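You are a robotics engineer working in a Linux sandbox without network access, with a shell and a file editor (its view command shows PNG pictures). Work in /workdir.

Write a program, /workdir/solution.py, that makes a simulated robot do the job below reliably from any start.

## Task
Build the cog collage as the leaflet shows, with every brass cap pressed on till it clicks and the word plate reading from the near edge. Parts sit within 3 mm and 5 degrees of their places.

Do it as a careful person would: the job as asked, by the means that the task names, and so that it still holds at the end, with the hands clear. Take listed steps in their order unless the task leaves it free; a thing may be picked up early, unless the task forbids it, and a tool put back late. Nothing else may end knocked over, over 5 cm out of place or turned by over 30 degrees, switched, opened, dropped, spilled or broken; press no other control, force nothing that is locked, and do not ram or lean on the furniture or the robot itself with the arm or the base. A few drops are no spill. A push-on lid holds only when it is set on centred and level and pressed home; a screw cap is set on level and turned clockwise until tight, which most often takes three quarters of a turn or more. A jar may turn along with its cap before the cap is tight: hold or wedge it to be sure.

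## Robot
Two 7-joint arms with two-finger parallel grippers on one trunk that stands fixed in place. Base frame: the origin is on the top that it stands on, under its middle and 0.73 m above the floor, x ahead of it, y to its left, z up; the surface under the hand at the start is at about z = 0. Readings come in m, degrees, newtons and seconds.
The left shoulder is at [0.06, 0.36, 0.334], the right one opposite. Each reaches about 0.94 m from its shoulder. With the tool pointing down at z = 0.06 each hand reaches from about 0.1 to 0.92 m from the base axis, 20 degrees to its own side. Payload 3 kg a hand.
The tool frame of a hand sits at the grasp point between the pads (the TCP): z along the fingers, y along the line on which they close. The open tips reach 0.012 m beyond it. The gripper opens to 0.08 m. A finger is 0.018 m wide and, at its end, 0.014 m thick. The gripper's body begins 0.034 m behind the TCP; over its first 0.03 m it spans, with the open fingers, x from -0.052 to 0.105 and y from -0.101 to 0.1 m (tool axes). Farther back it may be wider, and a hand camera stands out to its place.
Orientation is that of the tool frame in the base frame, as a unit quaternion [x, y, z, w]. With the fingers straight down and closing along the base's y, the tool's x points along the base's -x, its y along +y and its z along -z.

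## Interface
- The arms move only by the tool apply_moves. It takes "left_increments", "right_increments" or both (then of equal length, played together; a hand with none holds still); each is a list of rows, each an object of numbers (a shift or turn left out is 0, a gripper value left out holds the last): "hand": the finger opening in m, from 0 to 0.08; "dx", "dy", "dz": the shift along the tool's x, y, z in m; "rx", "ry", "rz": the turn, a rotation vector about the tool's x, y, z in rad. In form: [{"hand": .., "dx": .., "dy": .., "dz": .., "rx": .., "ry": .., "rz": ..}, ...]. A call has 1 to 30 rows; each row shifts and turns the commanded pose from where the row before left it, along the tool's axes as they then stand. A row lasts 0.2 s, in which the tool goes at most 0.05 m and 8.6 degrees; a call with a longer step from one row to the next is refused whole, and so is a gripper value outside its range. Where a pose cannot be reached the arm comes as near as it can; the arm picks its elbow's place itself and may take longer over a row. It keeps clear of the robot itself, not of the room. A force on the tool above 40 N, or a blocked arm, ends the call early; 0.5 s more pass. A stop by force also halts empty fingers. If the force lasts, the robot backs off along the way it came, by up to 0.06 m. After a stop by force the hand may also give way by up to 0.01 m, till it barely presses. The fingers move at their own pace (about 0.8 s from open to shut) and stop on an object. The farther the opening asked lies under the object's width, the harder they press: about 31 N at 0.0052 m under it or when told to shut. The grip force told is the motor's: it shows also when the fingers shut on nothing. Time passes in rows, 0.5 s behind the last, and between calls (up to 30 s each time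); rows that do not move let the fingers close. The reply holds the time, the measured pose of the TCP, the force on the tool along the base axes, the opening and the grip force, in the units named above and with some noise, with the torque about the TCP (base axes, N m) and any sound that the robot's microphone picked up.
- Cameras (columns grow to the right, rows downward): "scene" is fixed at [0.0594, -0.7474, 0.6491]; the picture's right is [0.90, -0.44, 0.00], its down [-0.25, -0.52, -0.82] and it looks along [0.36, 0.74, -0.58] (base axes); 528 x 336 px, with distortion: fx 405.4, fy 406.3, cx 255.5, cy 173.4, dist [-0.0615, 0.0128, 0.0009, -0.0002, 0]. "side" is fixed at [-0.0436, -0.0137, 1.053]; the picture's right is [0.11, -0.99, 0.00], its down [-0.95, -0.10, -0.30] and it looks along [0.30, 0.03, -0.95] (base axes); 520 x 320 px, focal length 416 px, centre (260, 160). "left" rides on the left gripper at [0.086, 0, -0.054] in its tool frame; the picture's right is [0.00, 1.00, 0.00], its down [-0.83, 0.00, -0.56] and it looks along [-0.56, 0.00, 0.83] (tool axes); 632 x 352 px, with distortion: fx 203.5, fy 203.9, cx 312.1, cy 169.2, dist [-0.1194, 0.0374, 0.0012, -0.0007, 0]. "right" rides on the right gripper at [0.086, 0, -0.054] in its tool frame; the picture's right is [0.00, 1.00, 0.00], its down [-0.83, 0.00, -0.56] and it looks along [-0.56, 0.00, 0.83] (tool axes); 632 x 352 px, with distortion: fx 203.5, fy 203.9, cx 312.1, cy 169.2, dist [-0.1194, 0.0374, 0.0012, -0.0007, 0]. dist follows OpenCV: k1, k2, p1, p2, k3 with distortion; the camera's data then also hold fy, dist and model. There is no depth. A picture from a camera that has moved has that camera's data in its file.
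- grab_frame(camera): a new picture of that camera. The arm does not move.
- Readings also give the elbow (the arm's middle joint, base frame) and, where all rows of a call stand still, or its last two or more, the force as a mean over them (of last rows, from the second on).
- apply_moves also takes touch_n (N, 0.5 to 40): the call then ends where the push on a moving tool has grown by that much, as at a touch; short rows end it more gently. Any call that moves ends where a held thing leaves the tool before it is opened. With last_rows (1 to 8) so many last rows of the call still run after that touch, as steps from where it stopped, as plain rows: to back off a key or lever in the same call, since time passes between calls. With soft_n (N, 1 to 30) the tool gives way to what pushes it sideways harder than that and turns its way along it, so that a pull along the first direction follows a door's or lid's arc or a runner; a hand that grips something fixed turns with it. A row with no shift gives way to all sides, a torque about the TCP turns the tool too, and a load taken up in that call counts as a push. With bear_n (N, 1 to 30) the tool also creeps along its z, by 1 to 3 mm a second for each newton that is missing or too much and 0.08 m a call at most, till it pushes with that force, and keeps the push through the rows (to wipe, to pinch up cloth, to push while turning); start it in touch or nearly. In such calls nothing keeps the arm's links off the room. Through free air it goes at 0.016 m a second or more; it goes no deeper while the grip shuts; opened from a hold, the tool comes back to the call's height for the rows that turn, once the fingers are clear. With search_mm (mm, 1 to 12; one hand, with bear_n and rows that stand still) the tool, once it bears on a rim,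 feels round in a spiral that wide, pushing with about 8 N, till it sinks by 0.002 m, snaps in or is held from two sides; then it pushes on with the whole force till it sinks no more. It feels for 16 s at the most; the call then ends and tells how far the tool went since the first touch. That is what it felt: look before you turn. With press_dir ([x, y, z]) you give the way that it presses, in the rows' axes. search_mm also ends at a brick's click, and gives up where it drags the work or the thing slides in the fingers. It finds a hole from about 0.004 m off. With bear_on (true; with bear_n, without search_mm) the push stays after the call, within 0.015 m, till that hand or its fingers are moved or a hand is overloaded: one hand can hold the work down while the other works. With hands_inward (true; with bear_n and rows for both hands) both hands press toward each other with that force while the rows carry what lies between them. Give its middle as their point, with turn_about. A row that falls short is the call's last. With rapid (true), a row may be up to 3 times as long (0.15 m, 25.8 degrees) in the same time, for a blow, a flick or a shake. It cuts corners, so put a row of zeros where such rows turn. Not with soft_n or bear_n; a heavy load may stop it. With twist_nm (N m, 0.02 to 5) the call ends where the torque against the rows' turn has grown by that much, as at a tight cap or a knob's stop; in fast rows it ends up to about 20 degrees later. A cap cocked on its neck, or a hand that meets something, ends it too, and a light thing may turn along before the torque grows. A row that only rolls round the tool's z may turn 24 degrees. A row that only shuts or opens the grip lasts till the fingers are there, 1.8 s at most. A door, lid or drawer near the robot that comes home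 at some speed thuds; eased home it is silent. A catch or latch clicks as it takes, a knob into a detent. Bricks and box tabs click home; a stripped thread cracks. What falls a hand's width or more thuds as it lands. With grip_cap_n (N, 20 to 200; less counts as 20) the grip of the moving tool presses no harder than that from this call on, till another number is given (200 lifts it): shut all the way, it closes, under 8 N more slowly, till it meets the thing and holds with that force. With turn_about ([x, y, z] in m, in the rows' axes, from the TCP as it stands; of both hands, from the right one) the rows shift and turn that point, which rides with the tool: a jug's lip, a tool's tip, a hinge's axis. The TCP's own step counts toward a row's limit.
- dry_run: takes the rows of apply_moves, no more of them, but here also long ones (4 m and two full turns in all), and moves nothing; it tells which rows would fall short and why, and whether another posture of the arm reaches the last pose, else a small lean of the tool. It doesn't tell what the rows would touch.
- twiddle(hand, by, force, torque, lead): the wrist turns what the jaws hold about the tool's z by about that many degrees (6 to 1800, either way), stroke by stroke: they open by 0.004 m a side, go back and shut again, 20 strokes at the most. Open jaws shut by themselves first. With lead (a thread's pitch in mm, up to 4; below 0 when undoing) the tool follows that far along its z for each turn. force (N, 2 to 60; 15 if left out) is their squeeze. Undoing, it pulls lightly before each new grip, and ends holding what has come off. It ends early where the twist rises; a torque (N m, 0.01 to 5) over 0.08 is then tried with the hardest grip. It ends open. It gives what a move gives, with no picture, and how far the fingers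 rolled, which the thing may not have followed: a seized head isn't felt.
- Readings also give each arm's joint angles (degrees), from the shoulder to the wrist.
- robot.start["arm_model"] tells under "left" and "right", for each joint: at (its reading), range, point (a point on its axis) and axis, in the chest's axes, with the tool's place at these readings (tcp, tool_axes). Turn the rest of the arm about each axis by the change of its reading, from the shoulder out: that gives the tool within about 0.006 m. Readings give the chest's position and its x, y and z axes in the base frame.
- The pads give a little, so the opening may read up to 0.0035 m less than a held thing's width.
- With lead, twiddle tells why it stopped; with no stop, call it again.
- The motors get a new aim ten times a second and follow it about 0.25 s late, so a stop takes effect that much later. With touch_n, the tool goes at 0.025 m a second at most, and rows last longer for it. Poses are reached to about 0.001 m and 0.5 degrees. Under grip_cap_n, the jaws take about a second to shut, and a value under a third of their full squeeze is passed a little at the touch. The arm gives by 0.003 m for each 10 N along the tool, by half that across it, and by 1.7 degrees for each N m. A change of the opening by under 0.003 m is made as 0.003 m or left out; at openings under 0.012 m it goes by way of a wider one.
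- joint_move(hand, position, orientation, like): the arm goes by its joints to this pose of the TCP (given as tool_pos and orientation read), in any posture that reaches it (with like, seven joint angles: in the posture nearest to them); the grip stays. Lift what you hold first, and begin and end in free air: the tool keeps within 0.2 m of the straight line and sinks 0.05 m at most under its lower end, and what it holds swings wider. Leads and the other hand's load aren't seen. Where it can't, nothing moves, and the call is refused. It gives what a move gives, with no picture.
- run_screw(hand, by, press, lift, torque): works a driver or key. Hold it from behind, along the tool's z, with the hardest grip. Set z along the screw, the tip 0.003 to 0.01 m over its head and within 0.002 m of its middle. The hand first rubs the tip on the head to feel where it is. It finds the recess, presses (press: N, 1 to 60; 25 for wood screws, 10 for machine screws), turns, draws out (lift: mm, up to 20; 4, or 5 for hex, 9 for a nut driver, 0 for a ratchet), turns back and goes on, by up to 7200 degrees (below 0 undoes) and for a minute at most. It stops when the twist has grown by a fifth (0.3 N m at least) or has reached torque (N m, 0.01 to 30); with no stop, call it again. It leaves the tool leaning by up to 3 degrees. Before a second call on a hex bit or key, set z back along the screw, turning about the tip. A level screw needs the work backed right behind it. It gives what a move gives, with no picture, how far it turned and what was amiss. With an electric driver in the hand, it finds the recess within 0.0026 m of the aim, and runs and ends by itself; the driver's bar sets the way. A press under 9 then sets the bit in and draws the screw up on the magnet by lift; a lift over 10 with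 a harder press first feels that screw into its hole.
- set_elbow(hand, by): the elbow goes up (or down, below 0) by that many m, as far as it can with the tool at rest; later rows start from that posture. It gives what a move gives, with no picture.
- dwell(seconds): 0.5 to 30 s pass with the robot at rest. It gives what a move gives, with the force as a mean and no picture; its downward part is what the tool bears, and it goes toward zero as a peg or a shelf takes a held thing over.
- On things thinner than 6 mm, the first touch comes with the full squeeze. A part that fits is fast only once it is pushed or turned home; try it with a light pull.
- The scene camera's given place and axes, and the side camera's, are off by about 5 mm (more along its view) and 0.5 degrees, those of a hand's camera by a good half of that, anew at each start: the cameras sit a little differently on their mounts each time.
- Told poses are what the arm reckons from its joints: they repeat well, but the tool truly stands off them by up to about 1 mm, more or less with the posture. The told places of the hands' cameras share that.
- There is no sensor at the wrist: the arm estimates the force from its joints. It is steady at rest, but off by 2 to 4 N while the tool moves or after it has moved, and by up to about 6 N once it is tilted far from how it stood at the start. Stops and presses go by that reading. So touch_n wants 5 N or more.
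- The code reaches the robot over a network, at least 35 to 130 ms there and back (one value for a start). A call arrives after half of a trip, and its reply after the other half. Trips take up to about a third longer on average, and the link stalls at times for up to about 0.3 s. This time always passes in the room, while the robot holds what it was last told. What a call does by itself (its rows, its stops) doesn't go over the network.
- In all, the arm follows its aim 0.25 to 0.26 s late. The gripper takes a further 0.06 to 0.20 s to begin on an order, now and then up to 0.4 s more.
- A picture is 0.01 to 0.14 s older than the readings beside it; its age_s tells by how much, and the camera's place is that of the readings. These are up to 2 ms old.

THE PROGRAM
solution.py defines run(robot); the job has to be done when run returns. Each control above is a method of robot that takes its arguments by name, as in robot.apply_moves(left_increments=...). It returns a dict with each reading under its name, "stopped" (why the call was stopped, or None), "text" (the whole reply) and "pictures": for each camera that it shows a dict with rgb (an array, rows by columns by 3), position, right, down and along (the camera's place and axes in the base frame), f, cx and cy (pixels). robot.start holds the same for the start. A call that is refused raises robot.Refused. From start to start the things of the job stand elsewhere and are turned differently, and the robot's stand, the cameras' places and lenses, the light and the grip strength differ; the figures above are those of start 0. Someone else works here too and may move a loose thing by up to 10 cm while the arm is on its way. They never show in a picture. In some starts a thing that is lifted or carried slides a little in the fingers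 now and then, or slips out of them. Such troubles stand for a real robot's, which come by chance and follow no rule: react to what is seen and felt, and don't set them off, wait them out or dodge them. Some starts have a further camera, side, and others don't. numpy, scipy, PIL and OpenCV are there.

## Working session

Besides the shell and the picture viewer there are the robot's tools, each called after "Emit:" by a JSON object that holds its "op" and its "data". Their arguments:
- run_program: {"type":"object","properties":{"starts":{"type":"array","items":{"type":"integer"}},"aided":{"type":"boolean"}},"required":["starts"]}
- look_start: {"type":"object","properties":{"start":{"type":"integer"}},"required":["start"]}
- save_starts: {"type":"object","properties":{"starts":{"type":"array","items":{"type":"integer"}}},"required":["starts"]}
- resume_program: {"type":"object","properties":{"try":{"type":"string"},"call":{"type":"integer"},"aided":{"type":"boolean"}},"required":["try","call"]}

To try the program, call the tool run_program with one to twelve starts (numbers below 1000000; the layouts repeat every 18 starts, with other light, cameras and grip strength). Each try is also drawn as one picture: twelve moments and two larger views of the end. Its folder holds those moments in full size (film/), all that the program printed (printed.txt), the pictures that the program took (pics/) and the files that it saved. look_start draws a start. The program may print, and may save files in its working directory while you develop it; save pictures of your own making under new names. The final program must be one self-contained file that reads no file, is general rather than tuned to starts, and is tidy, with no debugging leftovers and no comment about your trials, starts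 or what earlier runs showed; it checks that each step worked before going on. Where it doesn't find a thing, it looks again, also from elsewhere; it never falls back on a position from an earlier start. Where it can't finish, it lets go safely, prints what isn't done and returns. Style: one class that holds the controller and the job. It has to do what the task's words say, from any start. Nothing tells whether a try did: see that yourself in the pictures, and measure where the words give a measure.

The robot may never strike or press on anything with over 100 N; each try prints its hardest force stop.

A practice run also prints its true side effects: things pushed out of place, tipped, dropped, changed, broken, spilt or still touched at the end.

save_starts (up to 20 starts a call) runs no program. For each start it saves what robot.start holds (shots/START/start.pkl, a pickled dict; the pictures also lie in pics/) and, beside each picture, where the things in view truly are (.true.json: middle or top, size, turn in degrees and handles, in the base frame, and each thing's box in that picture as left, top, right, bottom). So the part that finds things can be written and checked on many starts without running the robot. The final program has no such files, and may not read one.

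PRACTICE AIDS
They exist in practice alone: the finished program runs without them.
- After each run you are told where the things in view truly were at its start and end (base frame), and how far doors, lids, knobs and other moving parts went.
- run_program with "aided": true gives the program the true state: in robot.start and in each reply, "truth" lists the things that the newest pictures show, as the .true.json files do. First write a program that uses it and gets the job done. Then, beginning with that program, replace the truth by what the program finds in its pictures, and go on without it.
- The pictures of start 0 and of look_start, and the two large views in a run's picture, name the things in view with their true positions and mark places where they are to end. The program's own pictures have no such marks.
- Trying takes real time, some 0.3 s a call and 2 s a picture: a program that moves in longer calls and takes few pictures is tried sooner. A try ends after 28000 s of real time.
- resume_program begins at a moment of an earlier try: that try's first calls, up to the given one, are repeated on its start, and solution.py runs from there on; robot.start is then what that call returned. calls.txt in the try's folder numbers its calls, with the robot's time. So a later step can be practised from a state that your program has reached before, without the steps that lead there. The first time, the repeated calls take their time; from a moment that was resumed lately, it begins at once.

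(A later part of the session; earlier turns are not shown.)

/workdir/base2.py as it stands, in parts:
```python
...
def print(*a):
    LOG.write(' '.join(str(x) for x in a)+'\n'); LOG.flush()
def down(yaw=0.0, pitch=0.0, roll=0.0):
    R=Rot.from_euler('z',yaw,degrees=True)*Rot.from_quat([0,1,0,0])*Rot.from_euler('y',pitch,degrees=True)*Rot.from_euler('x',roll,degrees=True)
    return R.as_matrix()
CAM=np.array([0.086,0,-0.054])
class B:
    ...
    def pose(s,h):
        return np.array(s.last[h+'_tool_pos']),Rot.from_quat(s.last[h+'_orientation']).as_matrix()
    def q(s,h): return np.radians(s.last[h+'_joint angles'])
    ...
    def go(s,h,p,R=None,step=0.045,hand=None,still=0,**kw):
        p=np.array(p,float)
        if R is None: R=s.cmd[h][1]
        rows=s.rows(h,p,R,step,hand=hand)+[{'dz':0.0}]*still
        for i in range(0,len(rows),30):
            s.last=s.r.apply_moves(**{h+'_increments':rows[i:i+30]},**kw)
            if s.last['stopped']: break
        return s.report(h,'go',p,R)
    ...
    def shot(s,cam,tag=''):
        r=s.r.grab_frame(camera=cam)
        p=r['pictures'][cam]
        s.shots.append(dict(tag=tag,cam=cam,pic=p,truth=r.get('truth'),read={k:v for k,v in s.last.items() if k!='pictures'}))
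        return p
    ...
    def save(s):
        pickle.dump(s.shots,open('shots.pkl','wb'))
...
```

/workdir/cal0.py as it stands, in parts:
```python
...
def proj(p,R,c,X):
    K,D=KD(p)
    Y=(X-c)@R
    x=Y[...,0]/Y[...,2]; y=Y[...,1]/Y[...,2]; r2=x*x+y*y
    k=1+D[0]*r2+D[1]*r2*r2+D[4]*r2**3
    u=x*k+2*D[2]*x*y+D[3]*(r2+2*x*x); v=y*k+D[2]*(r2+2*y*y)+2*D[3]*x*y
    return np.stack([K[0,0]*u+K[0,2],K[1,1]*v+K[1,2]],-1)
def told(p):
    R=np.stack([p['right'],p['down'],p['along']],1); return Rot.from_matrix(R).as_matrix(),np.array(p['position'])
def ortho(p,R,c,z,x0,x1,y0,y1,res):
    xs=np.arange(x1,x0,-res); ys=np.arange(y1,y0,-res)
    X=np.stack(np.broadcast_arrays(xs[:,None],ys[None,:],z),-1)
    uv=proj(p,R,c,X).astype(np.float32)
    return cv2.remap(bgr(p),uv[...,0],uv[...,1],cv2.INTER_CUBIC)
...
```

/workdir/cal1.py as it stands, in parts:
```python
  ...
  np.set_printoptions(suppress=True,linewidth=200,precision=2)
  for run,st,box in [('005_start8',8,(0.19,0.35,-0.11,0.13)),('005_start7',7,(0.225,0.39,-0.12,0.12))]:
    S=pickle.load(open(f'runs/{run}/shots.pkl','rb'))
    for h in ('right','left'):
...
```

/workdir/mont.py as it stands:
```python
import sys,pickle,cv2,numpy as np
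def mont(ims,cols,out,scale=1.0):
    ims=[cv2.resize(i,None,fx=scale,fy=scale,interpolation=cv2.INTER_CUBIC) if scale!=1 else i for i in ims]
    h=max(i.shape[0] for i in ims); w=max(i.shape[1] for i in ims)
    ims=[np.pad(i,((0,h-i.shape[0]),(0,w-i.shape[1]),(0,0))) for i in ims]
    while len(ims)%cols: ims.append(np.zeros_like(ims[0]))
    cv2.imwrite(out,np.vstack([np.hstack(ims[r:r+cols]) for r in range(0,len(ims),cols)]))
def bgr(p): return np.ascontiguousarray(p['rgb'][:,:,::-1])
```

Emit:
{"op": "run_program", "data": {"starts": [9,10,11,12,13,14,15,16,17], "aided": true}}

```text
start 9: the program ran to its end; ended at 56 s after 41 calls; force stops 0; side effects: none; picture: runs/008_start9/film.png
truly, at the start (base frame, m): brown cog middle [0.41, -0.225, 0.018], turned -90.0 degrees; black cog middle [0.222, 0.202, 0.018], turned 72.0 degrees; blue cog middle [0.36, 0.282, 0.018], turned 43.0 degrees; teal cog middle [0.212, -0.23, 0.018], turned 108.0 degrees; short cog spacer middle [0.455, -0.022, 0.016], turned 127.0 degrees; gold cog middle [0.437, 0.263, 0.018], turned -17.0 degrees; short cog spacer middle [0.478, 0.132, 0.016], turned -144.0 degrees; red cog middle [0.32, -0.315, 0.018], turned -5.0 degrees; tall cog spacer middle [0.494, -0.303, 0.021], turned -28.0 degrees; black word plate middle [0.455, 0.06, 0.016], turned -86.0 degrees; brass post cap middle [0.272, 0.425, 0.008], turned -19.0 degrees; brass post cap middle [0.182, 0.296, 0.007], turned -68.0 degrees; brass post cap middle [0.343, 0.344, 0.018], turned -152.0 degrees; brass post cap middle [0.394, -0.309, 0.018], turned -30.0 degrees; brass post cap middle [0.41, -0.37, 0.018], turned -90.0 degrees; brass post cap middle [0.496, -0.389, 0.018], turned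 76.0 degrees
truly, at the end (base frame, m): brown cog middle [0.41, -0.225, 0.018], turned -90.0 degrees; black cog middle [0.222, 0.202, 0.018], turned 72.0 degrees; blue cog middle [0.36, 0.282, 0.018], turned 43.0 degrees; teal cog middle [0.212, -0.23, 0.018], turned 108.0 degrees; short cog spacer middle [0.455, -0.022, 0.016], turned 127.0 degrees; gold cog middle [0.437, 0.263, 0.018], turned -17.0 degrees; short cog spacer middle [0.478, 0.132, 0.016], turned -144.0 degrees; red cog middle [0.32, -0.315, 0.018], turned -5.0 degrees; tall cog spacer middle [0.494, -0.303, 0.021], turned -28.0 degrees; black word plate middle [0.455, 0.06, 0.016], turned -86.0 degrees; brass post cap middle [0.182, 0.296, 0.007], turned -68.0 degrees; brass post cap middle [0.343, 0.344, 0.018], turned -152.0 degrees; brass post cap middle [0.394, -0.309, 0.018], turned -30.0 degrees; brass post cap middle [0.41, -0.37, 0.018], turned -90.0 degrees; brass post cap middle [0.496, -0.389, 0.018], turned 76.0 degrees; teal t-shirt middle [0.157, -0.688, 0.022], its own corners (two of the hem, then the upper outer ends) [[0.106, -0.695, 0.005], [0.125, -0.686, 0.002], [0.195, -0.745, 0.001], [0.073, -0.61, 0.001]], the middle of its top edge [0.205, -0.644, 0.002], 23% lying open

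start 10: the program ran to its end; ended at 55 s after 41 calls; force stops 0; side effects: none; picture: runs/008_start10/film.png
truly, at the start (base frame, m): brown cog middle [0.41, -0.225, 0.018], turned -90.0 degrees; black cog middle [0.202, 0.21, 0.018], turned -161.0 degrees; blue cog middle [0.395, 0.29, 0.018], turned -56.0 degrees; teal cog middle [0.302, -0.206, 0.018], turned 134.0 degrees; short cog spacer middle [0.455, 0.217, 0.016], turned 172.0 degrees; gold cog middle [0.399, 0.174, 0.018], turned -47.0 degrees; short cog spacer middle [0.475, -0.089, 0.016], turned 66.0 degrees; red cog middle [0.35, -0.35, 0.018], turned 98.0 degrees; tall cog spacer middle [0.31, -0.29, 0.021], turned -38.0 degrees; black word plate middle [0.471, 0.12, 0.016], turned -69.0 degrees; brass post cap middle [0.227, 0.316, 0.018], turned 0.0 degrees; brass post cap middle [0.292, 0.301, 0.018], turned 99.0 degrees; brass post cap middle [0.338, 0.357, 0.018], turned -111.0 degrees; brass post cap middle [0.423, -0.302, 0.018], turned -133.0 degrees; brass post cap middle [0.402, -0.405, 0.018], turned -97.0 degrees; brass post cap middle [0.504, -0.325, 0.018], turned -154.0 degrees
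truly, at the end (base frame, m): brown cog middle [0.41, -0.225, 0.018], turned -90.0 degrees; black cog middle [0.202, 0.21, 0.018], turned -161.0 degrees; blue cog middle [0.395, 0.29, 0.018], turned -56.0 degrees; teal cog middle [0.302, -0.206, 0.018], turned 134.0 degrees; short cog spacer middle [0.455, 0.217, 0.016], turned 172.0 degrees; gold cog middle [0.399, 0.174, 0.018], turned -47.0 degrees; short cog spacer middle [0.475, -0.089, 0.016], turned 66.0 degrees; red cog middle [0.35, -0.35, 0.018], turned 98.0 degrees; tall cog spacer middle [0.31, -0.29, 0.021], turned -38.0 degrees; black word plate middle [0.471, 0.12, 0.016], turned -69.0 degrees; brass post cap middle [0.227, 0.316, 0.018], turned 0.0 degrees; brass post cap middle [0.292, 0.301, 0.018], turned 99.0 degrees; brass post cap middle [0.338, 0.357, 0.018], turned -111.0 degrees; brass post cap middle [0.423, -0.302, 0.018], turned -133.0 degrees; brass post cap middle [0.402, -0.405, 0.018], turned -97.0 degrees; brass post cap middle [0.504, -0.325, 0.018], turned -154.0 degrees

start 11: the program ran to its end; ended at 55 s after 41 calls; force stops 0; side effects: none; picture: runs/008_start11/film.png
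truly, at the start (base frame, m): brown cog middle [0.41, -0.325, 0.018], turned -90.0 degrees; black cog middle [0.206, 0.117, 0.018], turned -116.0 degrees; blue cog middle [0.348, 0.183, 0.018], turned 36.0 degrees; teal cog middle [0.248, -0.292, 0.018], turned -66.0 degrees; short cog spacer middle [0.442, -0.134, 0.016], turned -35.0 degrees; gold cog middle [0.37, 0.066, 0.018], turned -10.0 degrees; short cog spacer middle [0.434, 0.113, 0.016], turned 4.0 degrees; red cog middle [0.32, -0.415, 0.018], turned -5.0 degrees; tall cog spacer middle [0.337, -0.278, 0.021], turned -86.0 degrees; black word plate middle [0.472, -0.059, 0.016], turned -83.0 degrees; brass post cap middle [0.259, 0.343, 0.007], turned -45.0 degrees; brass post cap middle [0.161, 0.209, 0.007], turned 105.0 degrees; brass post cap middle [0.305, 0.25, 0.018], turned -90.0 degrees; brass post cap middle [0.391, -0.436, 0.018], turned -54.0 degrees; brass post cap middle [0.36, -0.469, 0.018], turned -165.0 degrees; brass post cap middle [0.496, -0.476, 0.018], turned 142.0 degrees
truly, at the end (base frame, m): brown cog middle [0.41, -0.325, 0.018], turned -90.0 degrees; black cog middle [0.206, 0.117, 0.018], turned -116.0 degrees; blue cog middle [0.348, 0.183, 0.018], turned 36.0 degrees; teal cog middle [0.248, -0.292, 0.018], turned -66.0 degrees; short cog spacer middle [0.442, -0.134, 0.016], turned -35.0 degrees; gold cog middle [0.37, 0.066, 0.018], turned -10.0 degrees; short cog spacer middle [0.434, 0.113, 0.016], turned 4.0 degrees; red cog middle [0.32, -0.415, 0.018], turned -5.0 degrees; tall cog spacer middle [0.337, -0.278, 0.021], turned -86.0 degrees; black word plate middle [0.472, -0.059, 0.016], turned -83.0 degrees; brass post cap middle [0.259, 0.343, 0.007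], turned -45.0 degrees; brass post cap middle [0.161, 0.209, 0.007], turned 105.0 degrees; brass post cap middle [0.305, 0.25, 0.018], turned -90.0 degrees; brass post cap middle [0.391, -0.436, 0.018], turned -54.0 degrees; brass post cap middle [0.36, -0.469, 0.018], turned -165.0 degrees; brass post cap middle [0.496, -0.476, 0.018], turned 142.0 degrees

start 12: the program ran to its end; ended at 56 s after 41 calls; force stops 0; side effects: none; picture: runs/008_start12/film.png
truly, at the start (base frame, m): brown cog middle [0.41, -0.225, 0.018], turned -90.0 degrees; black cog middle [0.254, 0.202, 0.018], turned 61.0 degrees; blue cog middle [0.395, 0.29, 0.018], turned -56.0 degrees; teal cog middle [0.221, -0.207, 0.018], turned 96.0 degrees; short cog spacer middle [0.418, -0.103, 0.016], turned -109.0 degrees; gold cog middle [0.4, 0.195, 0.018], turned -22.0 degrees; short cog spacer middle [0.44, 0.009, 0.016], turned -2.0 degrees; red cog middle [0.296, -0.353, 0.018], turned 33.0 degrees; tall cog spacer middle [0.447, -0.302, 0.021], turned 116.0 degrees; black word plate middle [0.445, 0.104, 0.016], turned -50.0 degrees; brass post cap middle [0.194, 0.425, 0.007], turned 138.0 degrees; brass post cap middle [0.278, 0.287, 0.018], turned -163.0 degrees; brass post cap middle [0.358, 0.369, 0.018], turned 121.0 degrees; brass post cap middle [0.364, -0.355, 0.018], turned 131.0 degrees; brass post cap middle [0.392, -0.449, 0.007], turned -145.0 degrees; brass post cap middle [0.493, -0.349, 0.018], turned -23.0 degrees
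truly, at the end (base frame, m): brown cog middle [0.41, -0.225, 0.018], turned -90.0 degrees; black cog middle [0.254, 0.202, 0.018], turned 61.0 degrees; blue cog middle [0.395, 0.29, 0.018], turned -56.0 degrees; teal cog middle [0.221, -0.207, 0.018], turned 96.0 degrees; short cog spacer middle [0.418, -0.103, 0.016], turned -109.0 degrees; gold cog middle [0.4, 0.195, 0.018], turned -22.0 degrees; short cog spacer middle [0.44, 0.009, 0.016], turned -2.0 degrees; red cog middle [0.296, -0.353, 0.018], turned 33.0 degrees; tall cog spacer middle [0.447, -0.302, 0.021], turned 116.0 degrees; black word plate middle [0.445, 0.104, 0.016], turned -50.0 degrees; brass post cap middle [0.194, 0.425, 0.007], turned 138.0 degrees; brass post cap middle [0.278, 0.287, 0.018], turned -163.0 degrees; brass post cap middle [0.358, 0.369, 0.018], turned 121.0 degrees; brass post cap middle [0.364, -0.355, 0.018], turned 131.0 degrees; brass post cap middle [0.392, -0.449, 0.007], turned -145.0 degrees; brass post cap middle [0.493, -0.349, 0.018], turned -23.0 degrees

start 13: the program ran to its end; ended at 58 s after 41 calls; force stops 0; side effects: none; picture: runs/008_start13/film.png
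truly, at the start (base frame, m): brown cog middle [0.41, -0.225, 0.018], turned -90.0 degrees; black cog middle [0.28, 0.195, 0.018], turned -73.0 degrees; blue cog middle [0.367, 0.273, 0.018], turned -6.0 degrees; teal cog middle [0.204, -0.245, 0.018], turned 175.0 degrees; short cog spacer middle [0.493, -0.142, 0.016], turned 103.0 degrees; gold cog middle [0.4, 0.195, 0.018], turned -22.0 degrees; short cog spacer middle [0.419, -0.092, 0.016], turned -180.0 degrees; red cog middle [0.32, -0.315, 0.018], turned -5.0 degrees; tall cog spacer middle [0.455, -0.155, 0.021], turned -90.0 degrees; black word plate middle [0.43, 0.029, 0.016], turned -91.0 degrees; brass post cap middle [0.154, 0.286, 0.007], turned 92.0 degrees; brass post cap middle [0.217, 0.217, 0.018], turned -89.0 degrees; brass post cap middle [0.321, 0.306, 0.018], turned 49.0 degrees; brass post cap middle [0.381, -0.313, 0.018], turned -142.0 degrees; brass post cap middle [0.378, -0.371, 0.018], turned -65.0 degrees; brass post cap middle [0.472, -0.317, 0.018], turned 128.0 degrees
truly, at the end (base frame, m): brown cog middle [0.41, -0.225, 0.018], turned -90.0 degrees; black cog middle [0.28, 0.195, 0.018], turned -73.0 degrees; blue cog middle [0.367, 0.273, 0.018], turned -6.0 degrees; teal cog middle [0.204, -0.245, 0.018], turned 175.0 degrees; short cog spacer middle [0.493, -0.142, 0.016], turned 103.0 degrees; gold cog middle [0.4, 0.195, 0.018], turned -22.0 degrees; short cog spacer middle [0.419, -0.092, 0.016], turned -180.0 degrees; red cog middle [0.32, -0.315, 0.018], turned -5.0 degrees; tall cog spacer middle [0.455, -0.155, 0.021], turned -90.0 degrees; black word plate middle [0.43, 0.029, 0.016], turned -91.0 degrees; brass post cap middle [0.154, 0.286, 0.007],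 turned 92.0 degrees; brass post cap middle [0.217, 0.217, 0.018], turned -89.0 degrees; brass post cap middle [0.321, 0.306, 0.018], turned 49.0 degrees; brass post cap middle [0.381, -0.313, 0.018], turned -142.0 degrees; brass post cap middle [0.378, -0.371, 0.018], turned -65.0 degrees; brass post cap middle [0.472, -0.317, 0.018], turned 128.0 degrees

start 14: the program ran to its end; ended at 55 s after 41 calls; force stops 0; side effects: none; picture: runs/008_start14/film.png
truly, at the start (base frame, m): brown cog middle [0.362, -0.208, 0.018], turned -11.0 degrees; black cog middle [0.151, 0.209, 0.018], turned 15.0 degrees; blue cog middle [0.316, 0.241, 0.018], turned -53.0 degrees; teal cog middle [0.129, -0.212, 0.014], turned 82.0 degrees; short cog spacer middle [0.444, -0.057, 0.016], turned 8.0 degrees; gold cog middle [0.346, 0.172, 0.018], turned -2.0 degrees; short cog spacer middle [0.401, -0.071, 0.016], turned 39.0 degrees; red cog middle [0.299, -0.353, 0.018], turned 150.0 degrees; tall cog spacer middle [0.437, -0.307, 0.021], turned 0.0 degrees; black word plate middle [0.403, 0.045, 0.016], turned -98.0 degrees; brass post cap middle [0.186, 0.404, 0.007], turned 130.0 degrees; brass post cap middle [0.216, 0.254, 0.018], turned -141.0 degrees; brass post cap middle [0.271, 0.355, 0.018], turned 24.0 degrees; brass post cap middle [0.326, -0.293, 0.018], turned -115.0 degrees; brass post cap middle [0.36, -0.37, 0.018], turned -90.0 degrees; brass post cap middle [0.394, -0.324, 0.018], turned -141.0 degrees
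truly, at the end (base frame, m): brown cog middle [0.362, -0.208, 0.018], turned -11.0 degrees; black cog middle [0.151, 0.209, 0.018], turned 15.0 degrees; blue cog middle [0.316, 0.241, 0.018], turned -53.0 degrees; teal cog middle [0.129, -0.212, 0.014], turned 82.0 degrees; short cog spacer middle [0.444, -0.057, 0.016], turned 8.0 degrees; gold cog middle [0.346, 0.172, 0.018], turned -2.0 degrees; short cog spacer middle [0.401, -0.071, 0.016], turned 39.0 degrees; red cog middle [0.299, -0.353, 0.018], turned 150.0 degrees; tall cog spacer middle [0.437, -0.307, 0.021], turned 0.0 degrees; black word plate middle [0.403, 0.045, 0.016], turned -98.0 degrees; brass post cap middle [0.186, 0.404, 0.007], turned 130.0 degrees; brass post cap middle [0.216, 0.254, 0.018], turned -141.0 degrees; brass post cap middle [0.271, 0.355, 0.018], turned 24.0 degrees; brass post cap middle [0.326, -0.293, 0.018], turned -115.0 degrees; brass post cap middle [0.36, -0.37, 0.018], turned -90.0 degrees; brass post cap middle [0.394, -0.324, 0.018], turned -141.0 degrees

start 15: the program ran to its end; ended at 58 s after 41 calls; force stops 0; side effects: none; picture: runs/008_start15/film.png
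truly, at the start (base frame, m): brown cog middle [0.403, -0.205, 0.018], turned -38.0 degrees; black cog middle [0.216, 0.177, 0.018], turned 34.0 degrees; blue cog middle [0.395, 0.29, 0.018], turned -56.0 degrees; teal cog middle [0.235, -0.263, 0.018], turned -61.0 degrees; short cog spacer middle [0.424, -0.104, 0.016], turned 167.0 degrees; gold cog middle [0.407, 0.16, 0.018], turned -126.0 degrees; short cog spacer middle [0.492, -0.017, 0.016], turned -131.0 degrees; red cog middle [0.343, -0.351, 0.018], turned 57.0 degrees; tall cog spacer middle [0.526, -0.279, 0.008], turned -102.0 degrees; black word plate middle [0.455, 0.06, 0.016], turned -86.0 degrees; brass post cap middle [0.233, 0.348, 0.018], turned -99.0 degrees; brass post cap middle [0.173, 0.29, 0.007], turned -43.0 degrees; brass post cap middle [0.353, 0.344, 0.018], turned -15.0 degrees; brass post cap middle [0.44, -0.335, 0.018], turned 95.0 degrees; brass post cap middle [0.41, -0.37, 0.018], turned -90.0 degrees; brass post cap middle [0.465, -0.403, 0.018], turned -15.0 degrees
truly, at the end (base frame, m): brown cog middle [0.403, -0.205, 0.018], turned -38.0 degrees; black cog middle [0.216, 0.177, 0.018], turned 34.0 degrees; blue cog middle [0.395, 0.29, 0.018], turned -56.0 degrees; teal cog middle [0.235, -0.263, 0.018], turned -61.0 degrees; short cog spacer middle [0.424, -0.104, 0.016], turned 167.0 degrees; gold cog middle [0.407, 0.16, 0.018], turned -126.0 degrees; short cog spacer middle [0.492, -0.017, 0.016], turned -131.0 degrees; red cog middle [0.343, -0.351, 0.018], turned 57.0 degrees; tall cog spacer middle [0.526, -0.279, 0.008], turned -102.0 degrees; black word plate middle [0.455, 0.06, 0.016], turned -86.0 degrees; brass post cap middle [0.233, 0.348, 0.018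], turned -99.0 degrees; brass post cap middle [0.173, 0.29, 0.007], turned -43.0 degrees; brass post cap middle [0.353, 0.344, 0.018], turned -15.0 degrees; brass post cap middle [0.44, -0.335, 0.018], turned 95.0 degrees; brass post cap middle [0.41, -0.37, 0.018], turned -90.0 degrees; brass post cap middle [0.465, -0.403, 0.018], turned -15.0 degrees

start 16: the program ran to its end; ended at 57 s after 41 calls; force stops 0; side effects: none; picture: runs/008_start16/film.png
truly, at the start (base frame, m): brown cog middle [0.41, -0.225, 0.018], turned -90.0 degrees; black cog middle [0.28, 0.231, 0.018], turned 134.0 degrees; blue cog middle [0.422, 0.265, 0.018], turned 105.0 degrees; teal cog middle [0.298, -0.186, 0.018], turned 86.0 degrees; short cog spacer middle [0.492, 0.228, 0.016], turned 156.0 degrees; gold cog middle [0.4, 0.195, 0.018], turned -22.0 degrees; short cog spacer middle [0.436, -0.086, 0.016], turned -67.0 degrees; red cog middle [0.32, -0.315, 0.018], turned -5.0 degrees; tall cog spacer middle [0.433, -0.405, 0.021], turned -85.0 degrees; black word plate middle [0.455, 0.06, 0.016], turned -86.0 degrees; brass post cap middle [0.239, 0.437, 0.007], turned 94.0 degrees; brass post cap middle [0.201, 0.304, 0.018], turned 167.0 degrees; brass post cap middle [0.37, 0.376, 0.018], turned -52.0 degrees; brass post cap middle [0.386, -0.302, 0.018], turned 54.0 degrees; brass post cap middle [0.346, -0.405, 0.018], turned 143.0 degrees; brass post cap middle [0.49, -0.435, 0.007], turned -148.0 degrees
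truly, at the end (base frame, m): brown cog middle [0.41, -0.225, 0.018], turned -90.0 degrees; black cog middle [0.28, 0.231, 0.018], turned 134.0 degrees; blue cog middle [0.422, 0.265, 0.018], turned 105.0 degrees; teal cog middle [0.298, -0.186, 0.018], turned 86.0 degrees; short cog spacer middle [0.492, 0.228, 0.016], turned 156.0 degrees; gold cog middle [0.4, 0.195, 0.018], turned -22.0 degrees; short cog spacer middle [0.436, -0.086, 0.016], turned -67.0 degrees; red cog middle [0.32, -0.315, 0.018], turned -5.0 degrees; tall cog spacer middle [0.433, -0.405, 0.021], turned -85.0 degrees; black word plate middle [0.455, 0.06, 0.016], turned -86.0 degrees; brass post cap middle [0.239, 0.437, 0.007], turned 94.0 degrees; brass post cap middle [0.201, 0.304, 0.018], turned 167.0 degrees; brass post cap middle [0.37, 0.376, 0.018], turned -52.0 degrees; brass post cap middle [0.386, -0.302, 0.018], turned 54.0 degrees; brass post cap middle [0.346, -0.405, 0.018], turned 143.0 degrees; brass post cap middle [0.49, -0.435, 0.007], turned -148.0 degrees

start 17: the program ran to its end; ended at 58 s after 41 calls; force stops 0; side effects: none; picture: runs/008_start17/film.png
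truly, at the start (base frame, m): brown cog middle [0.41, -0.225, 0.018], turned -90.0 degrees; black cog middle [0.2, 0.216, 0.018], turned -45.0 degrees; blue cog middle [0.451, 0.248, 0.018], turned -54.0 degrees; teal cog middle [0.246, -0.19, 0.018], turned 131.0 degrees; short cog spacer middle [0.473, 0.001, 0.016], turned -96.0 degrees; gold cog middle [0.345, 0.211, 0.018], turned 51.0 degrees; short cog spacer middle [0.466, 0.188, 0.016], turned -88.0 degrees; red cog middle [0.32, -0.315, 0.018], turned -5.0 degrees; tall cog spacer middle [0.48, -0.346, 0.021], turned -114.0 degrees; black word plate middle [0.481, 0.09, 0.016], turned -100.0 degrees; brass post cap middle [0.276, 0.386, 0.018], turned -4.0 degrees; brass post cap middle [0.243, 0.322, 0.018], turned -2.0 degrees; brass post cap middle [0.311, 0.373, 0.018], turned -111.0 degrees; brass post cap middle [0.373, -0.353, 0.018], turned 5.0 degrees; brass post cap middle [0.435, -0.377, 0.018], turned 163.0 degrees; brass post cap middle [0.456, -0.3, 0.018], turned 3.0 degrees
truly, at the end (base frame, m): brown cog middle [0.41, -0.225, 0.018], turned -90.0 degrees; black cog middle [0.2, 0.216, 0.018], turned -45.0 degrees; blue cog middle [0.451, 0.248, 0.018], turned -54.0 degrees; teal cog middle [0.246, -0.19, 0.018], turned 131.0 degrees; short cog spacer middle [0.473, 0.001, 0.016], turned -96.0 degrees; gold cog middle [0.345, 0.211, 0.018], turned 51.0 degrees; short cog spacer middle [0.466, 0.188, 0.016], turned -88.0 degrees; red cog middle [0.32, -0.315, 0.018], turned -5.0 degrees; tall cog spacer middle [0.48, -0.346, 0.021], turned -114.0 degrees; black word plate middle [0.481, 0.09, 0.016], turned -100.0 degrees; brass post cap middle [0.276, 0.386, 0.018], turned -4.0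 degrees; brass post cap middle [0.243, 0.322, 0.018], turned -2.0 degrees; brass post cap middle [0.311, 0.373, 0.018], turned -111.0 degrees; brass post cap middle [0.373, -0.353, 0.018], turned 5.0 degrees; brass post cap middle [0.435, -0.377, 0.018], turned 163.0 degrees; brass post cap middle [0.456, -0.3, 0.018], turned 3.0 degrees
```

```bash
cd /workdir; cat > t1.py <<'E'
from mont import *
ims=[]
for i in range(9):
    S=pickle.load(open(f'runs/007_start{i}/shots.pkl','rb'))
    s=[s for s in S if s['tag']=='leaf'][0]
    ims.append(cv2.rotate(bgr(s['pic']),cv2.ROTATE_180))
mont(ims,3,'v/a.png')
E
python3 t1.py
```

```text
(no output)
```

View /workdir/v/a.png

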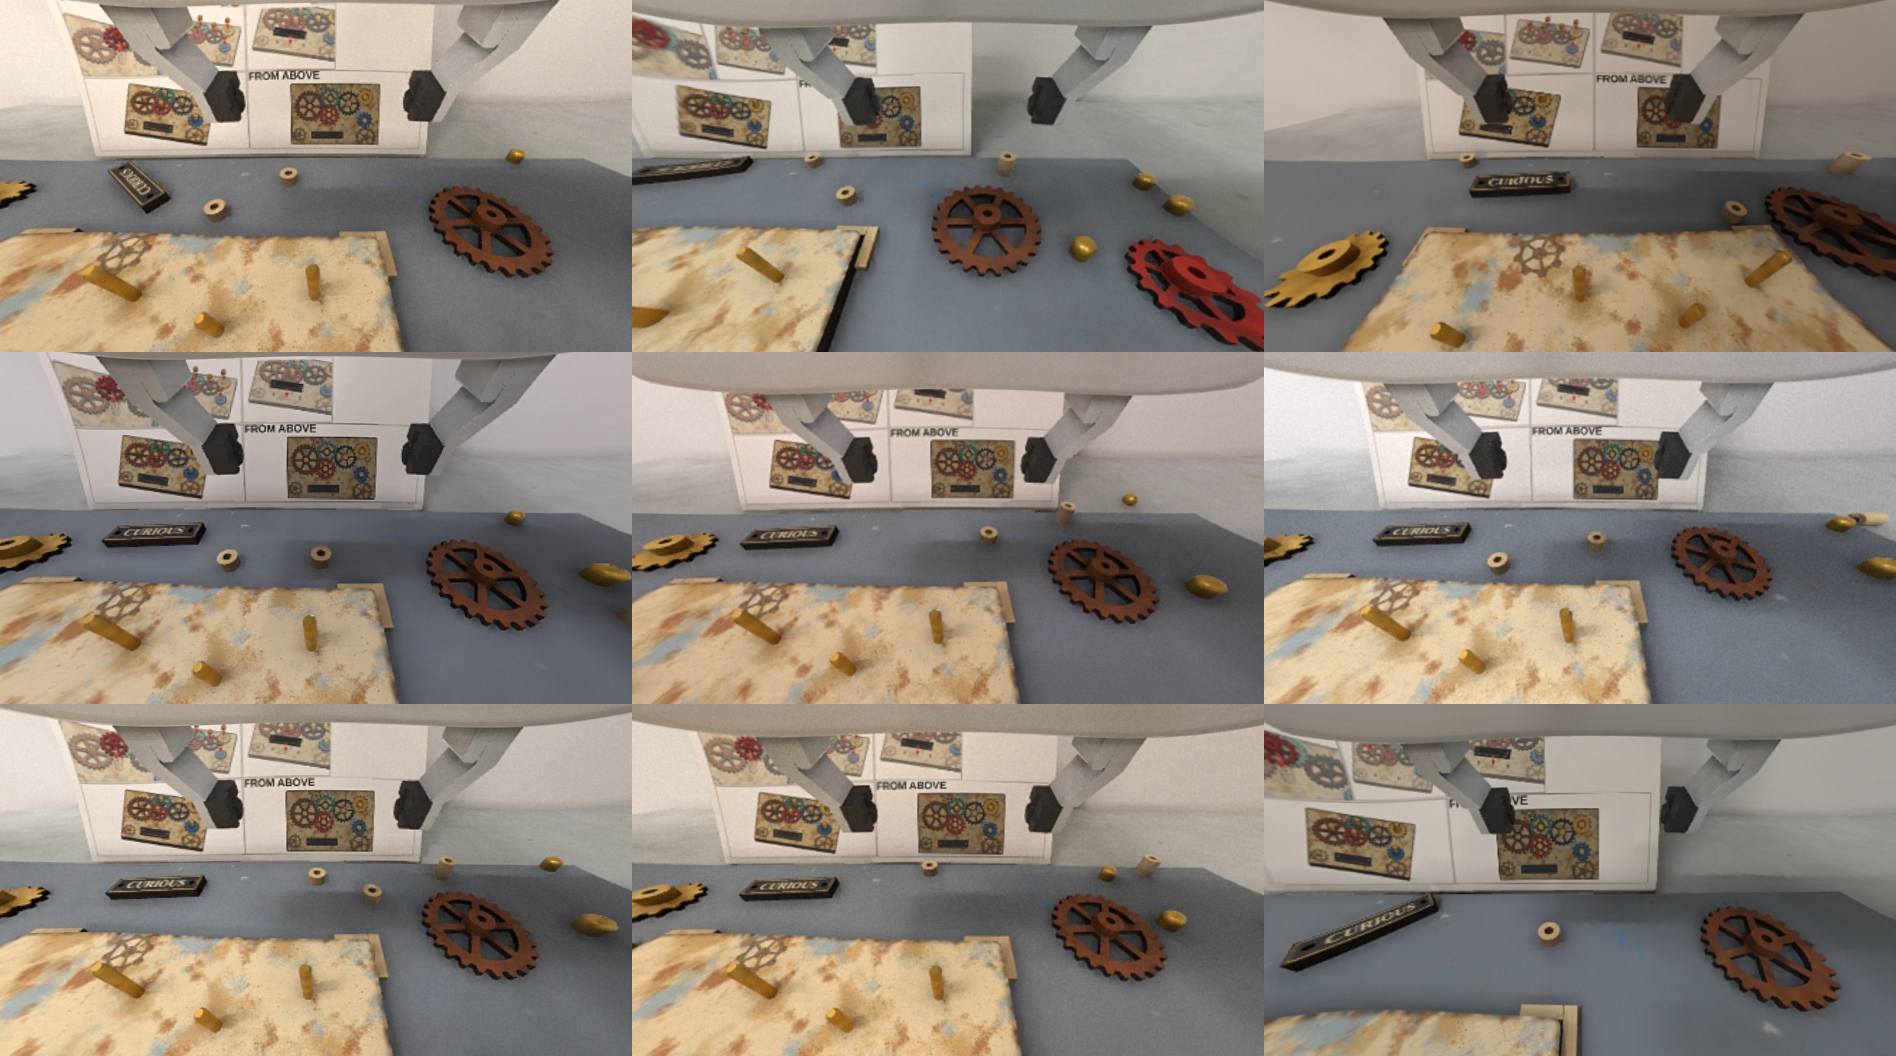

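```bash
cd /workdir; cat > data.py <<'E'
from cal0 import *
import glob
def load(i):
    return pickle.load(open(glob.glob(f'/workdir/runs/00[78]_start{i}/shots.pkl')[0],'rb'))
def start(i): return pickle.load(open(f'/workdir/shots/{i}/start.pkl','rb'))
def alltruth(i):
    out=[]
    for s in [dict(truth=start(i).get('truth'))]+load(i):
        for t in s['truth'] or []:
            if 'centre' in t and not any(o['name']==t['name'] and np.allclose(o['centre'],t['centre'],atol=0.003) for o in out): out.append(t)
    return out
E
cat > t1.py <<'E'
from data import *
ims=[]
for i in range(9,18):
    S=load(i)
    s=[s for s in S if s['tag']=='leaf'][0]
    ims.append(cv2.rotate(bgr(s['pic']),cv2.ROTATE_180)[:200,:500])
mont(ims,3,'v/a.png')
ims=[]
for i in [0,1,2,8]:
    S=load(i)
    O=[]
    for s in S:
        if s['tag']=='survey':
            p=s['pic']; q=dict(p); rgb=p['rgb'].copy(); rgb[215:]=0; q['rgb']=rgb
            R,c=told(p)
            o=ortho(q,R,c,0.011,0.05,0.62,-0.7,0.7,0.0015).astype(np.float32)
            xs=np.arange(0.62,0.05,-0.0015); ys=np.arange(0.7,-0.7,-0.0015)
            w=1/((xs[:,None]-c[0])**2+(ys[None]-c[1])**2+0.01)**4*(o.min(-1)>0)
            O.append((o,w))
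    o=sum(o*w[...,None] for o,w in O)/(sum(w for o,w in O)[...,None]+1e-9)
    ims.append(o.astype(np.uint8))
mont(ims,2,'v/b.png')
print(alltruth(0)[0])
E
python3 t1.py
```

```text
{'name': 'brown cog', 'centre': [0.41, -0.225, 0.018], 'size': [0.082, 0.082, 0.014], 'yaw': -90.0, 'tilt': 0, 'foot_top_z': [0.011, 0.025]}
```

View /workdir/v/a.png

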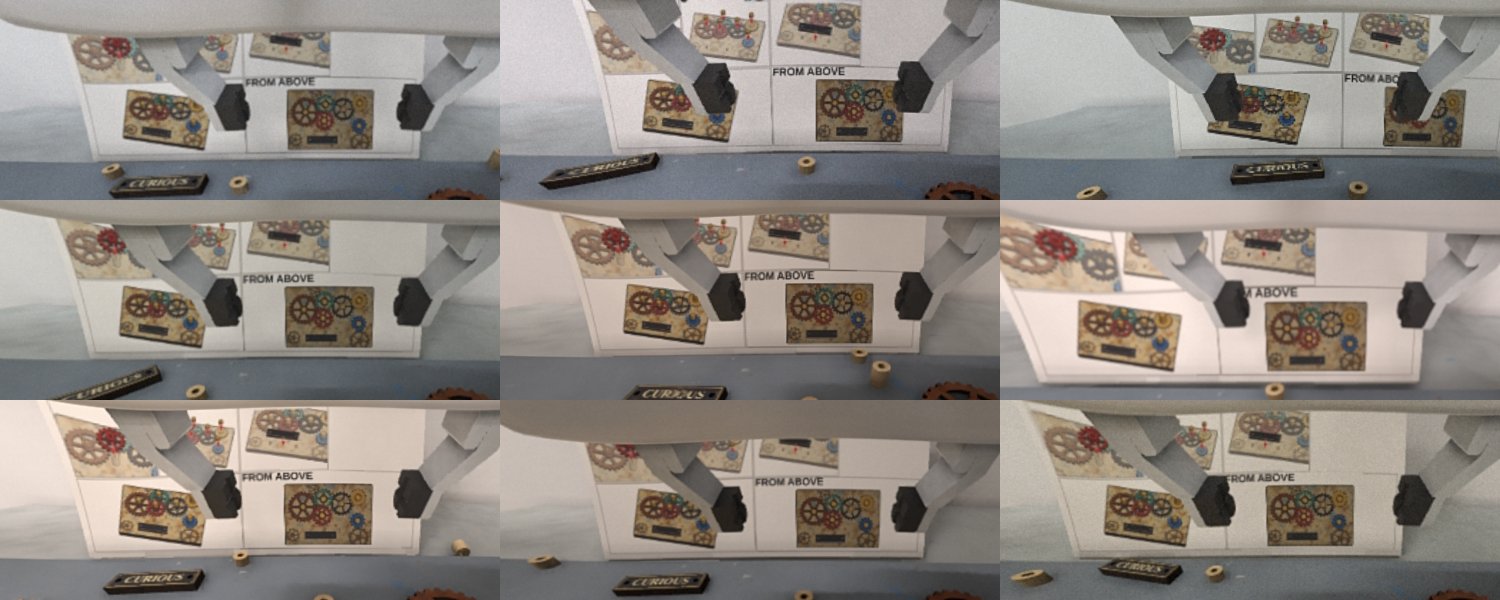

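View /workdir/v/b.png

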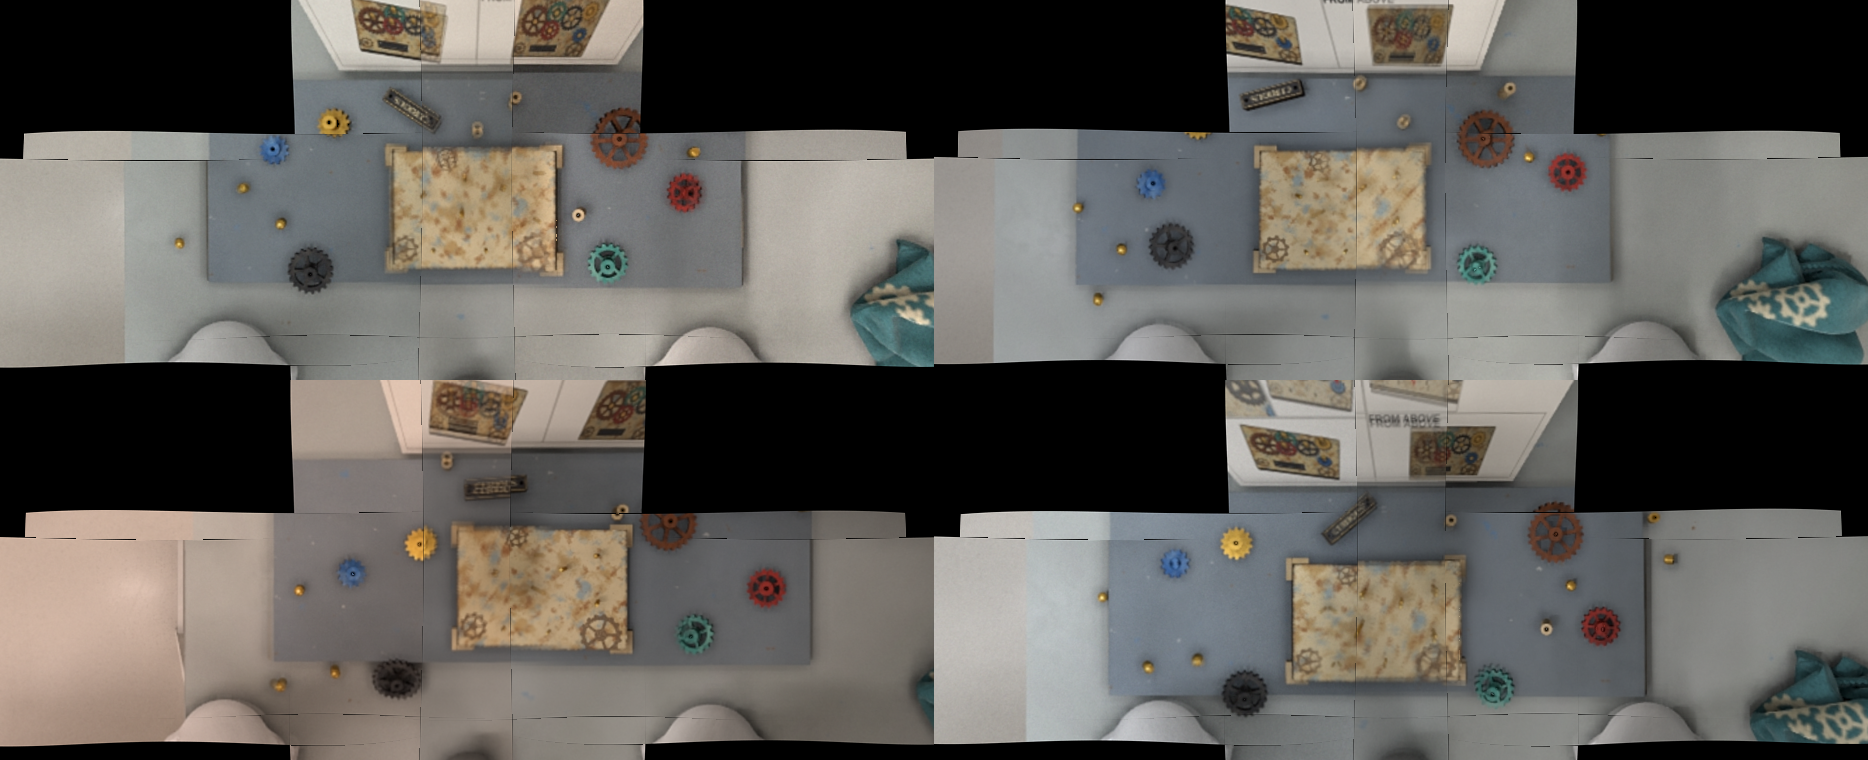

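```bash
cd /workdir; cat > t1.py <<'E'
from data import *
ims=[]
for run in ['005_start7','005_start8']:
    S=pickle.load(open(f'runs/{run}/shots.pkl','rb'))
    print([(s['tag'],s['cam'][0]) for s in S if s['tag']!='board'])
    for s in S:
        if s['tag']=='board': continue
        p=s['pic']; R,c=told(p)
        T=[t for t in s['truth'] if 'centre' in t]
        t=min(T,key=lambda t:np.linalg.norm(proj(p,R,c,np.array(t['centre']))-[312,169]))
        u,v=proj(p,R,c,np.array(t['centre'])); d=np.linalg.norm(c-t['centre'])
        w=int(max(t['size'])*0.75*203/d)+4
        im=cv2.getRectSubPix(bgr(p),(2*w,2*w),(float(u),float(v)))
        im=cv2.rotate(cv2.resize(im,(200,200),interpolation=cv2.INTER_CUBIC),cv2.ROTATE_180)
        cv2.putText(im,'%d T%d'%(d*1000,t['tilt']),(2,12),0,0.4,(255,255,255))
        ims.append(im)
mont(ims,10,'v/a.png',0.95)
E
python3 t1.py
```

```text
[('brown cog', 'r'), ('brown cog', 'r'), ('black cog', 'r'), ('black cog', 'r'), ('short cog spacer', 'r'), ('short cog spacer', 'r'), ('tall cog spacer', 'r'), ('tall cog spacer', 'r'), ('brass post cap', 'r'), ('brass post cap', 'r'), ('brass post cap', 'r'), ('brass post cap', 'r'), ('brass post cap', 'r'), ('brass post cap', 'r'), ('blue cog', 'l'), ('blue cog', 'l'), ('teal cog', 'l'), ('teal cog', 'l'), ('gold cog', 'l'), ('gold cog', 'l'), ('short cog spacer', 'l'), ('short cog spacer', 'l'), ('red cog', 'l'), ('red cog', 'l'), ('black word plate', 'l'), ('black word plate', 'l')]
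[('brown cog', 'r'), ('brown cog', 'r'), ('blue cog', 'r'), ('blue cog', 'r'), ('short cog spacer', 'r'), ('short cog spacer', 'r'), ('brass post cap', 'r'), ('brass post cap', 'r'), ('teal cog', 'l'), ('teal cog', 'l'), ('short cog spacer', 'l'), ('short cog spacer', 'l'), ('gold cog', 'l'), ('gold cog', 'l'), ('red cog', 'l'), ('red cog', 'l'), ('tall cog spacer', 'l'), ('tall cog spacer', 'l'), ('black word plate', 'l'), ('black word plate', 'l'), ('brass post cap', 'l'), ('brass post cap', 'l')]
```

View /workdir/v/a.png

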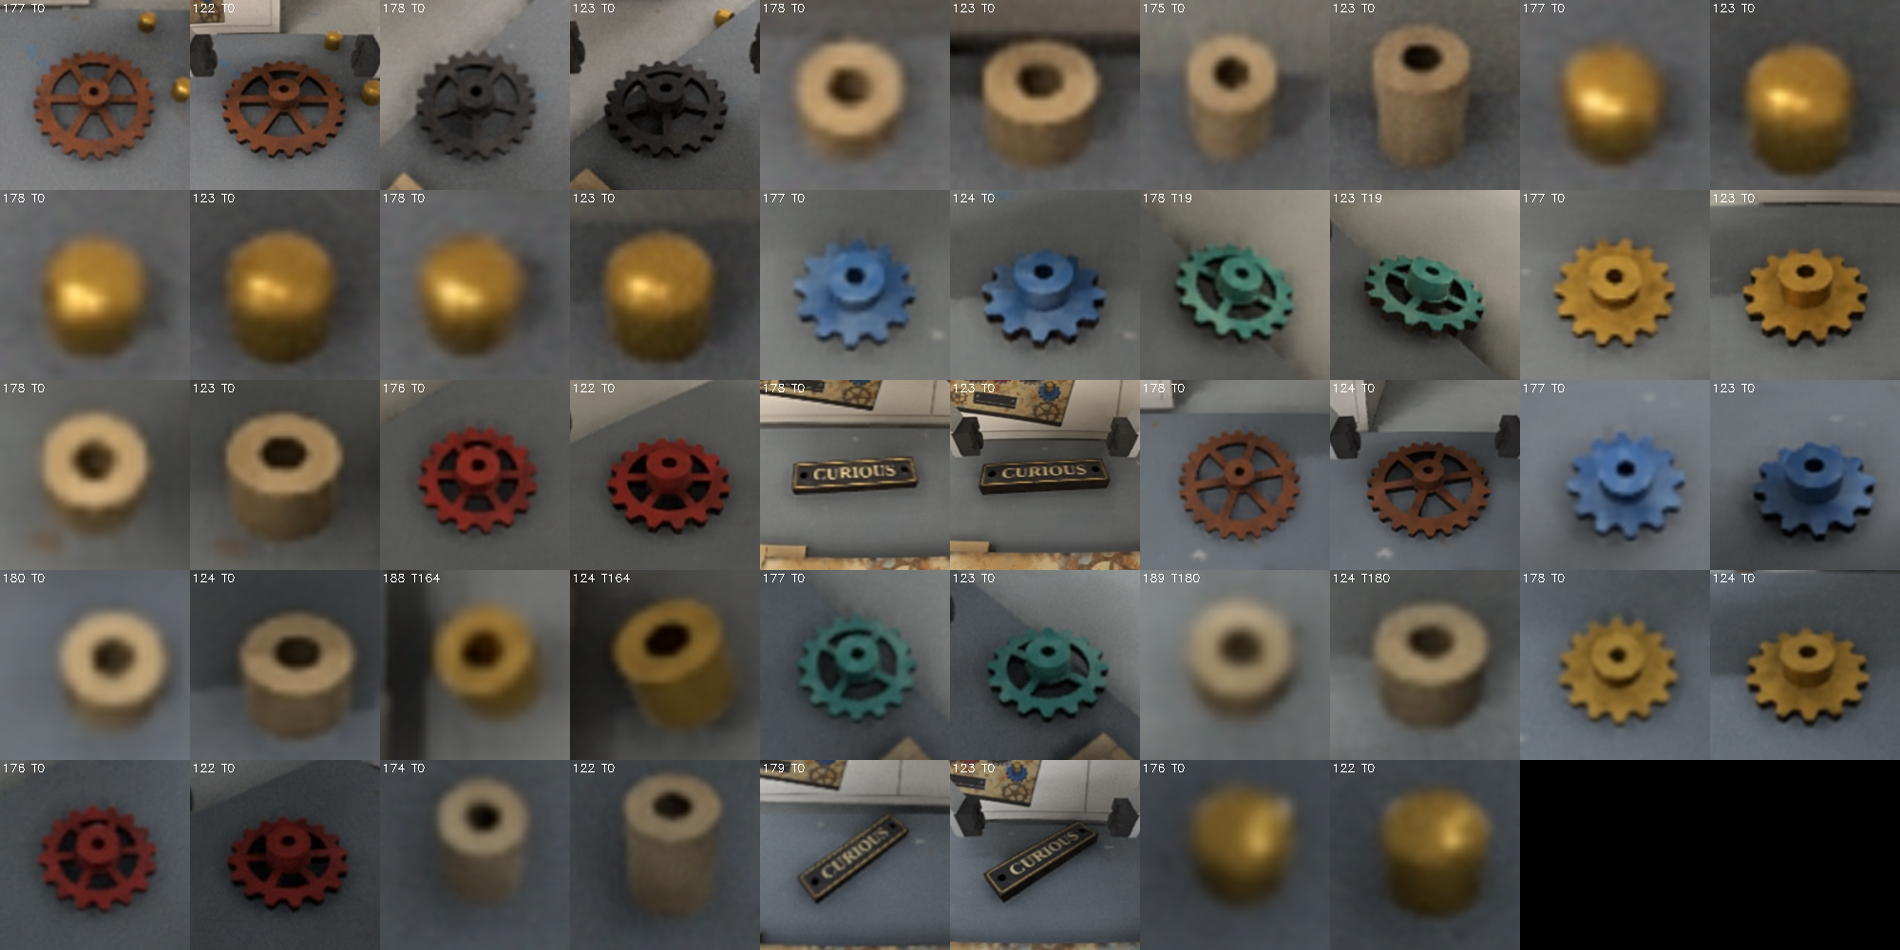

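```bash
cd /workdir; cat > exp7.py <<'E'
def run(robot):
    b=B(robot)
    for h in ('left','right'):
        p=b.pose(h)[0]; b.go(h,[min(p[0],0.5),p[1],0.34],down())
    b.go('left',[0.40,0.4,0.3],down(-45))
    R=down(-90,-56)
    b.go('left',np.array([0.38,0.13,0.2])-R@CAM,R)
    for yaw in (0,45,90,135,180):
        b.go('right',[0.38,-0.12,0.13],down(yaw),hand=0.03,still=2)
        b.shot('left','y%d'%yaw)
    b.go('right',[0.38,-0.06,0.16],down(180),hand=0.03,still=2); b.shot('left','near180')
    b.go('right',[0.38,-0.06,0.16],down(180),hand=0.0,still=5); b.shot('right','shut')
    for w in (0.015,0.03,0.05,0.08):
        b.go('right',[0.38,-0.06,0.16],down(180),hand=w,still=5); b.shot('right','w')
    b.save()
E
cat kin.py base2.py exp7.py > solution.py
```

```text
(no output)
```

Emit:
{"op": "run_program", "data": {"starts": [3], "aided": true}}

```text
start 3: the program ran to its end; ended at 30 s after 26 calls; force stops 0; side effects: none; picture: runs/009_start3/film.png
truly, at the start (base frame, m): brown cog middle [0.41, -0.225, 0.018], turned -90.0 degrees; black cog middle [0.212, 0.18, 0.018], turned 12.0 degrees; blue cog middle [0.435, 0.269, 0.018], turned -147.0 degrees; teal cog middle [0.215, -0.278, 0.018], turned -90.0 degrees; short cog spacer middle [0.424, -0.025, 0.016], turned -10.0 degrees; gold cog middle [0.432, 0.163, 0.018], turned -95.0 degrees; short cog spacer middle [0.429, -0.099, 0.016], turned -11.0 degrees; red cog middle [0.32, -0.315, 0.018], turned -5.0 degrees; tall cog spacer middle [0.376, -0.305, 0.021], turned 64.0 degrees; black word plate middle [0.455, 0.06, 0.016], turned -86.0 degrees; brass post cap middle [0.215, 0.3, 0.018], turned 134.0 degrees; brass post cap middle [0.41, -0.32, 0.018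], turned -90.0 degrees; brass post cap middle [0.368, -0.381, 0.018], turned -149.0 degrees; brass post cap middle [0.486, -0.312, 0.018], turned -22.0 degrees; collage leaflet middle [0.613, -0.01, 0.133], turned -90.0 degrees
truly, at the end (base frame, m): brown cog middle [0.41, -0.225, 0.018], turned -90.0 degrees; black cog middle [0.212, 0.18, 0.018], turned 12.0 degrees; blue cog middle [0.435, 0.269, 0.018], turned -147.0 degrees; teal cog middle [0.215, -0.278, 0.018], turned -90.0 degrees; short cog spacer middle [0.424, -0.025, 0.016], turned -10.0 degrees; gold cog middle [0.432, 0.163, 0.018], turned -95.0 degrees; short cog spacer middle [0.429, -0.099, 0.016], turned -11.0 degrees; red cog middle [0.32, -0.315, 0.018], turned -5.0 degrees; tall cog spacer middle [0.376, -0.305, 0.021], turned 64.0 degrees; black word plate middle [0.455, 0.06, 0.016], turned -86.0 degrees; brass post cap middle [0.186, 0.342, 0.007], turned 180.0 degrees; brass post cap middle [0.215, 0.3, 0.018], turned 134.0 degrees; brass post cap middle [0.328, 0.37, 0.018], turned -73.0 degrees; brass post cap middle [0.41, -0.32, 0.018], turned -90.0 degrees; brass post cap middle [0.368, -0.381, 0.018], turned -149.0 degrees; brass post cap middle [0.486, -0.312, 0.018], turned -22.0 degrees
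```

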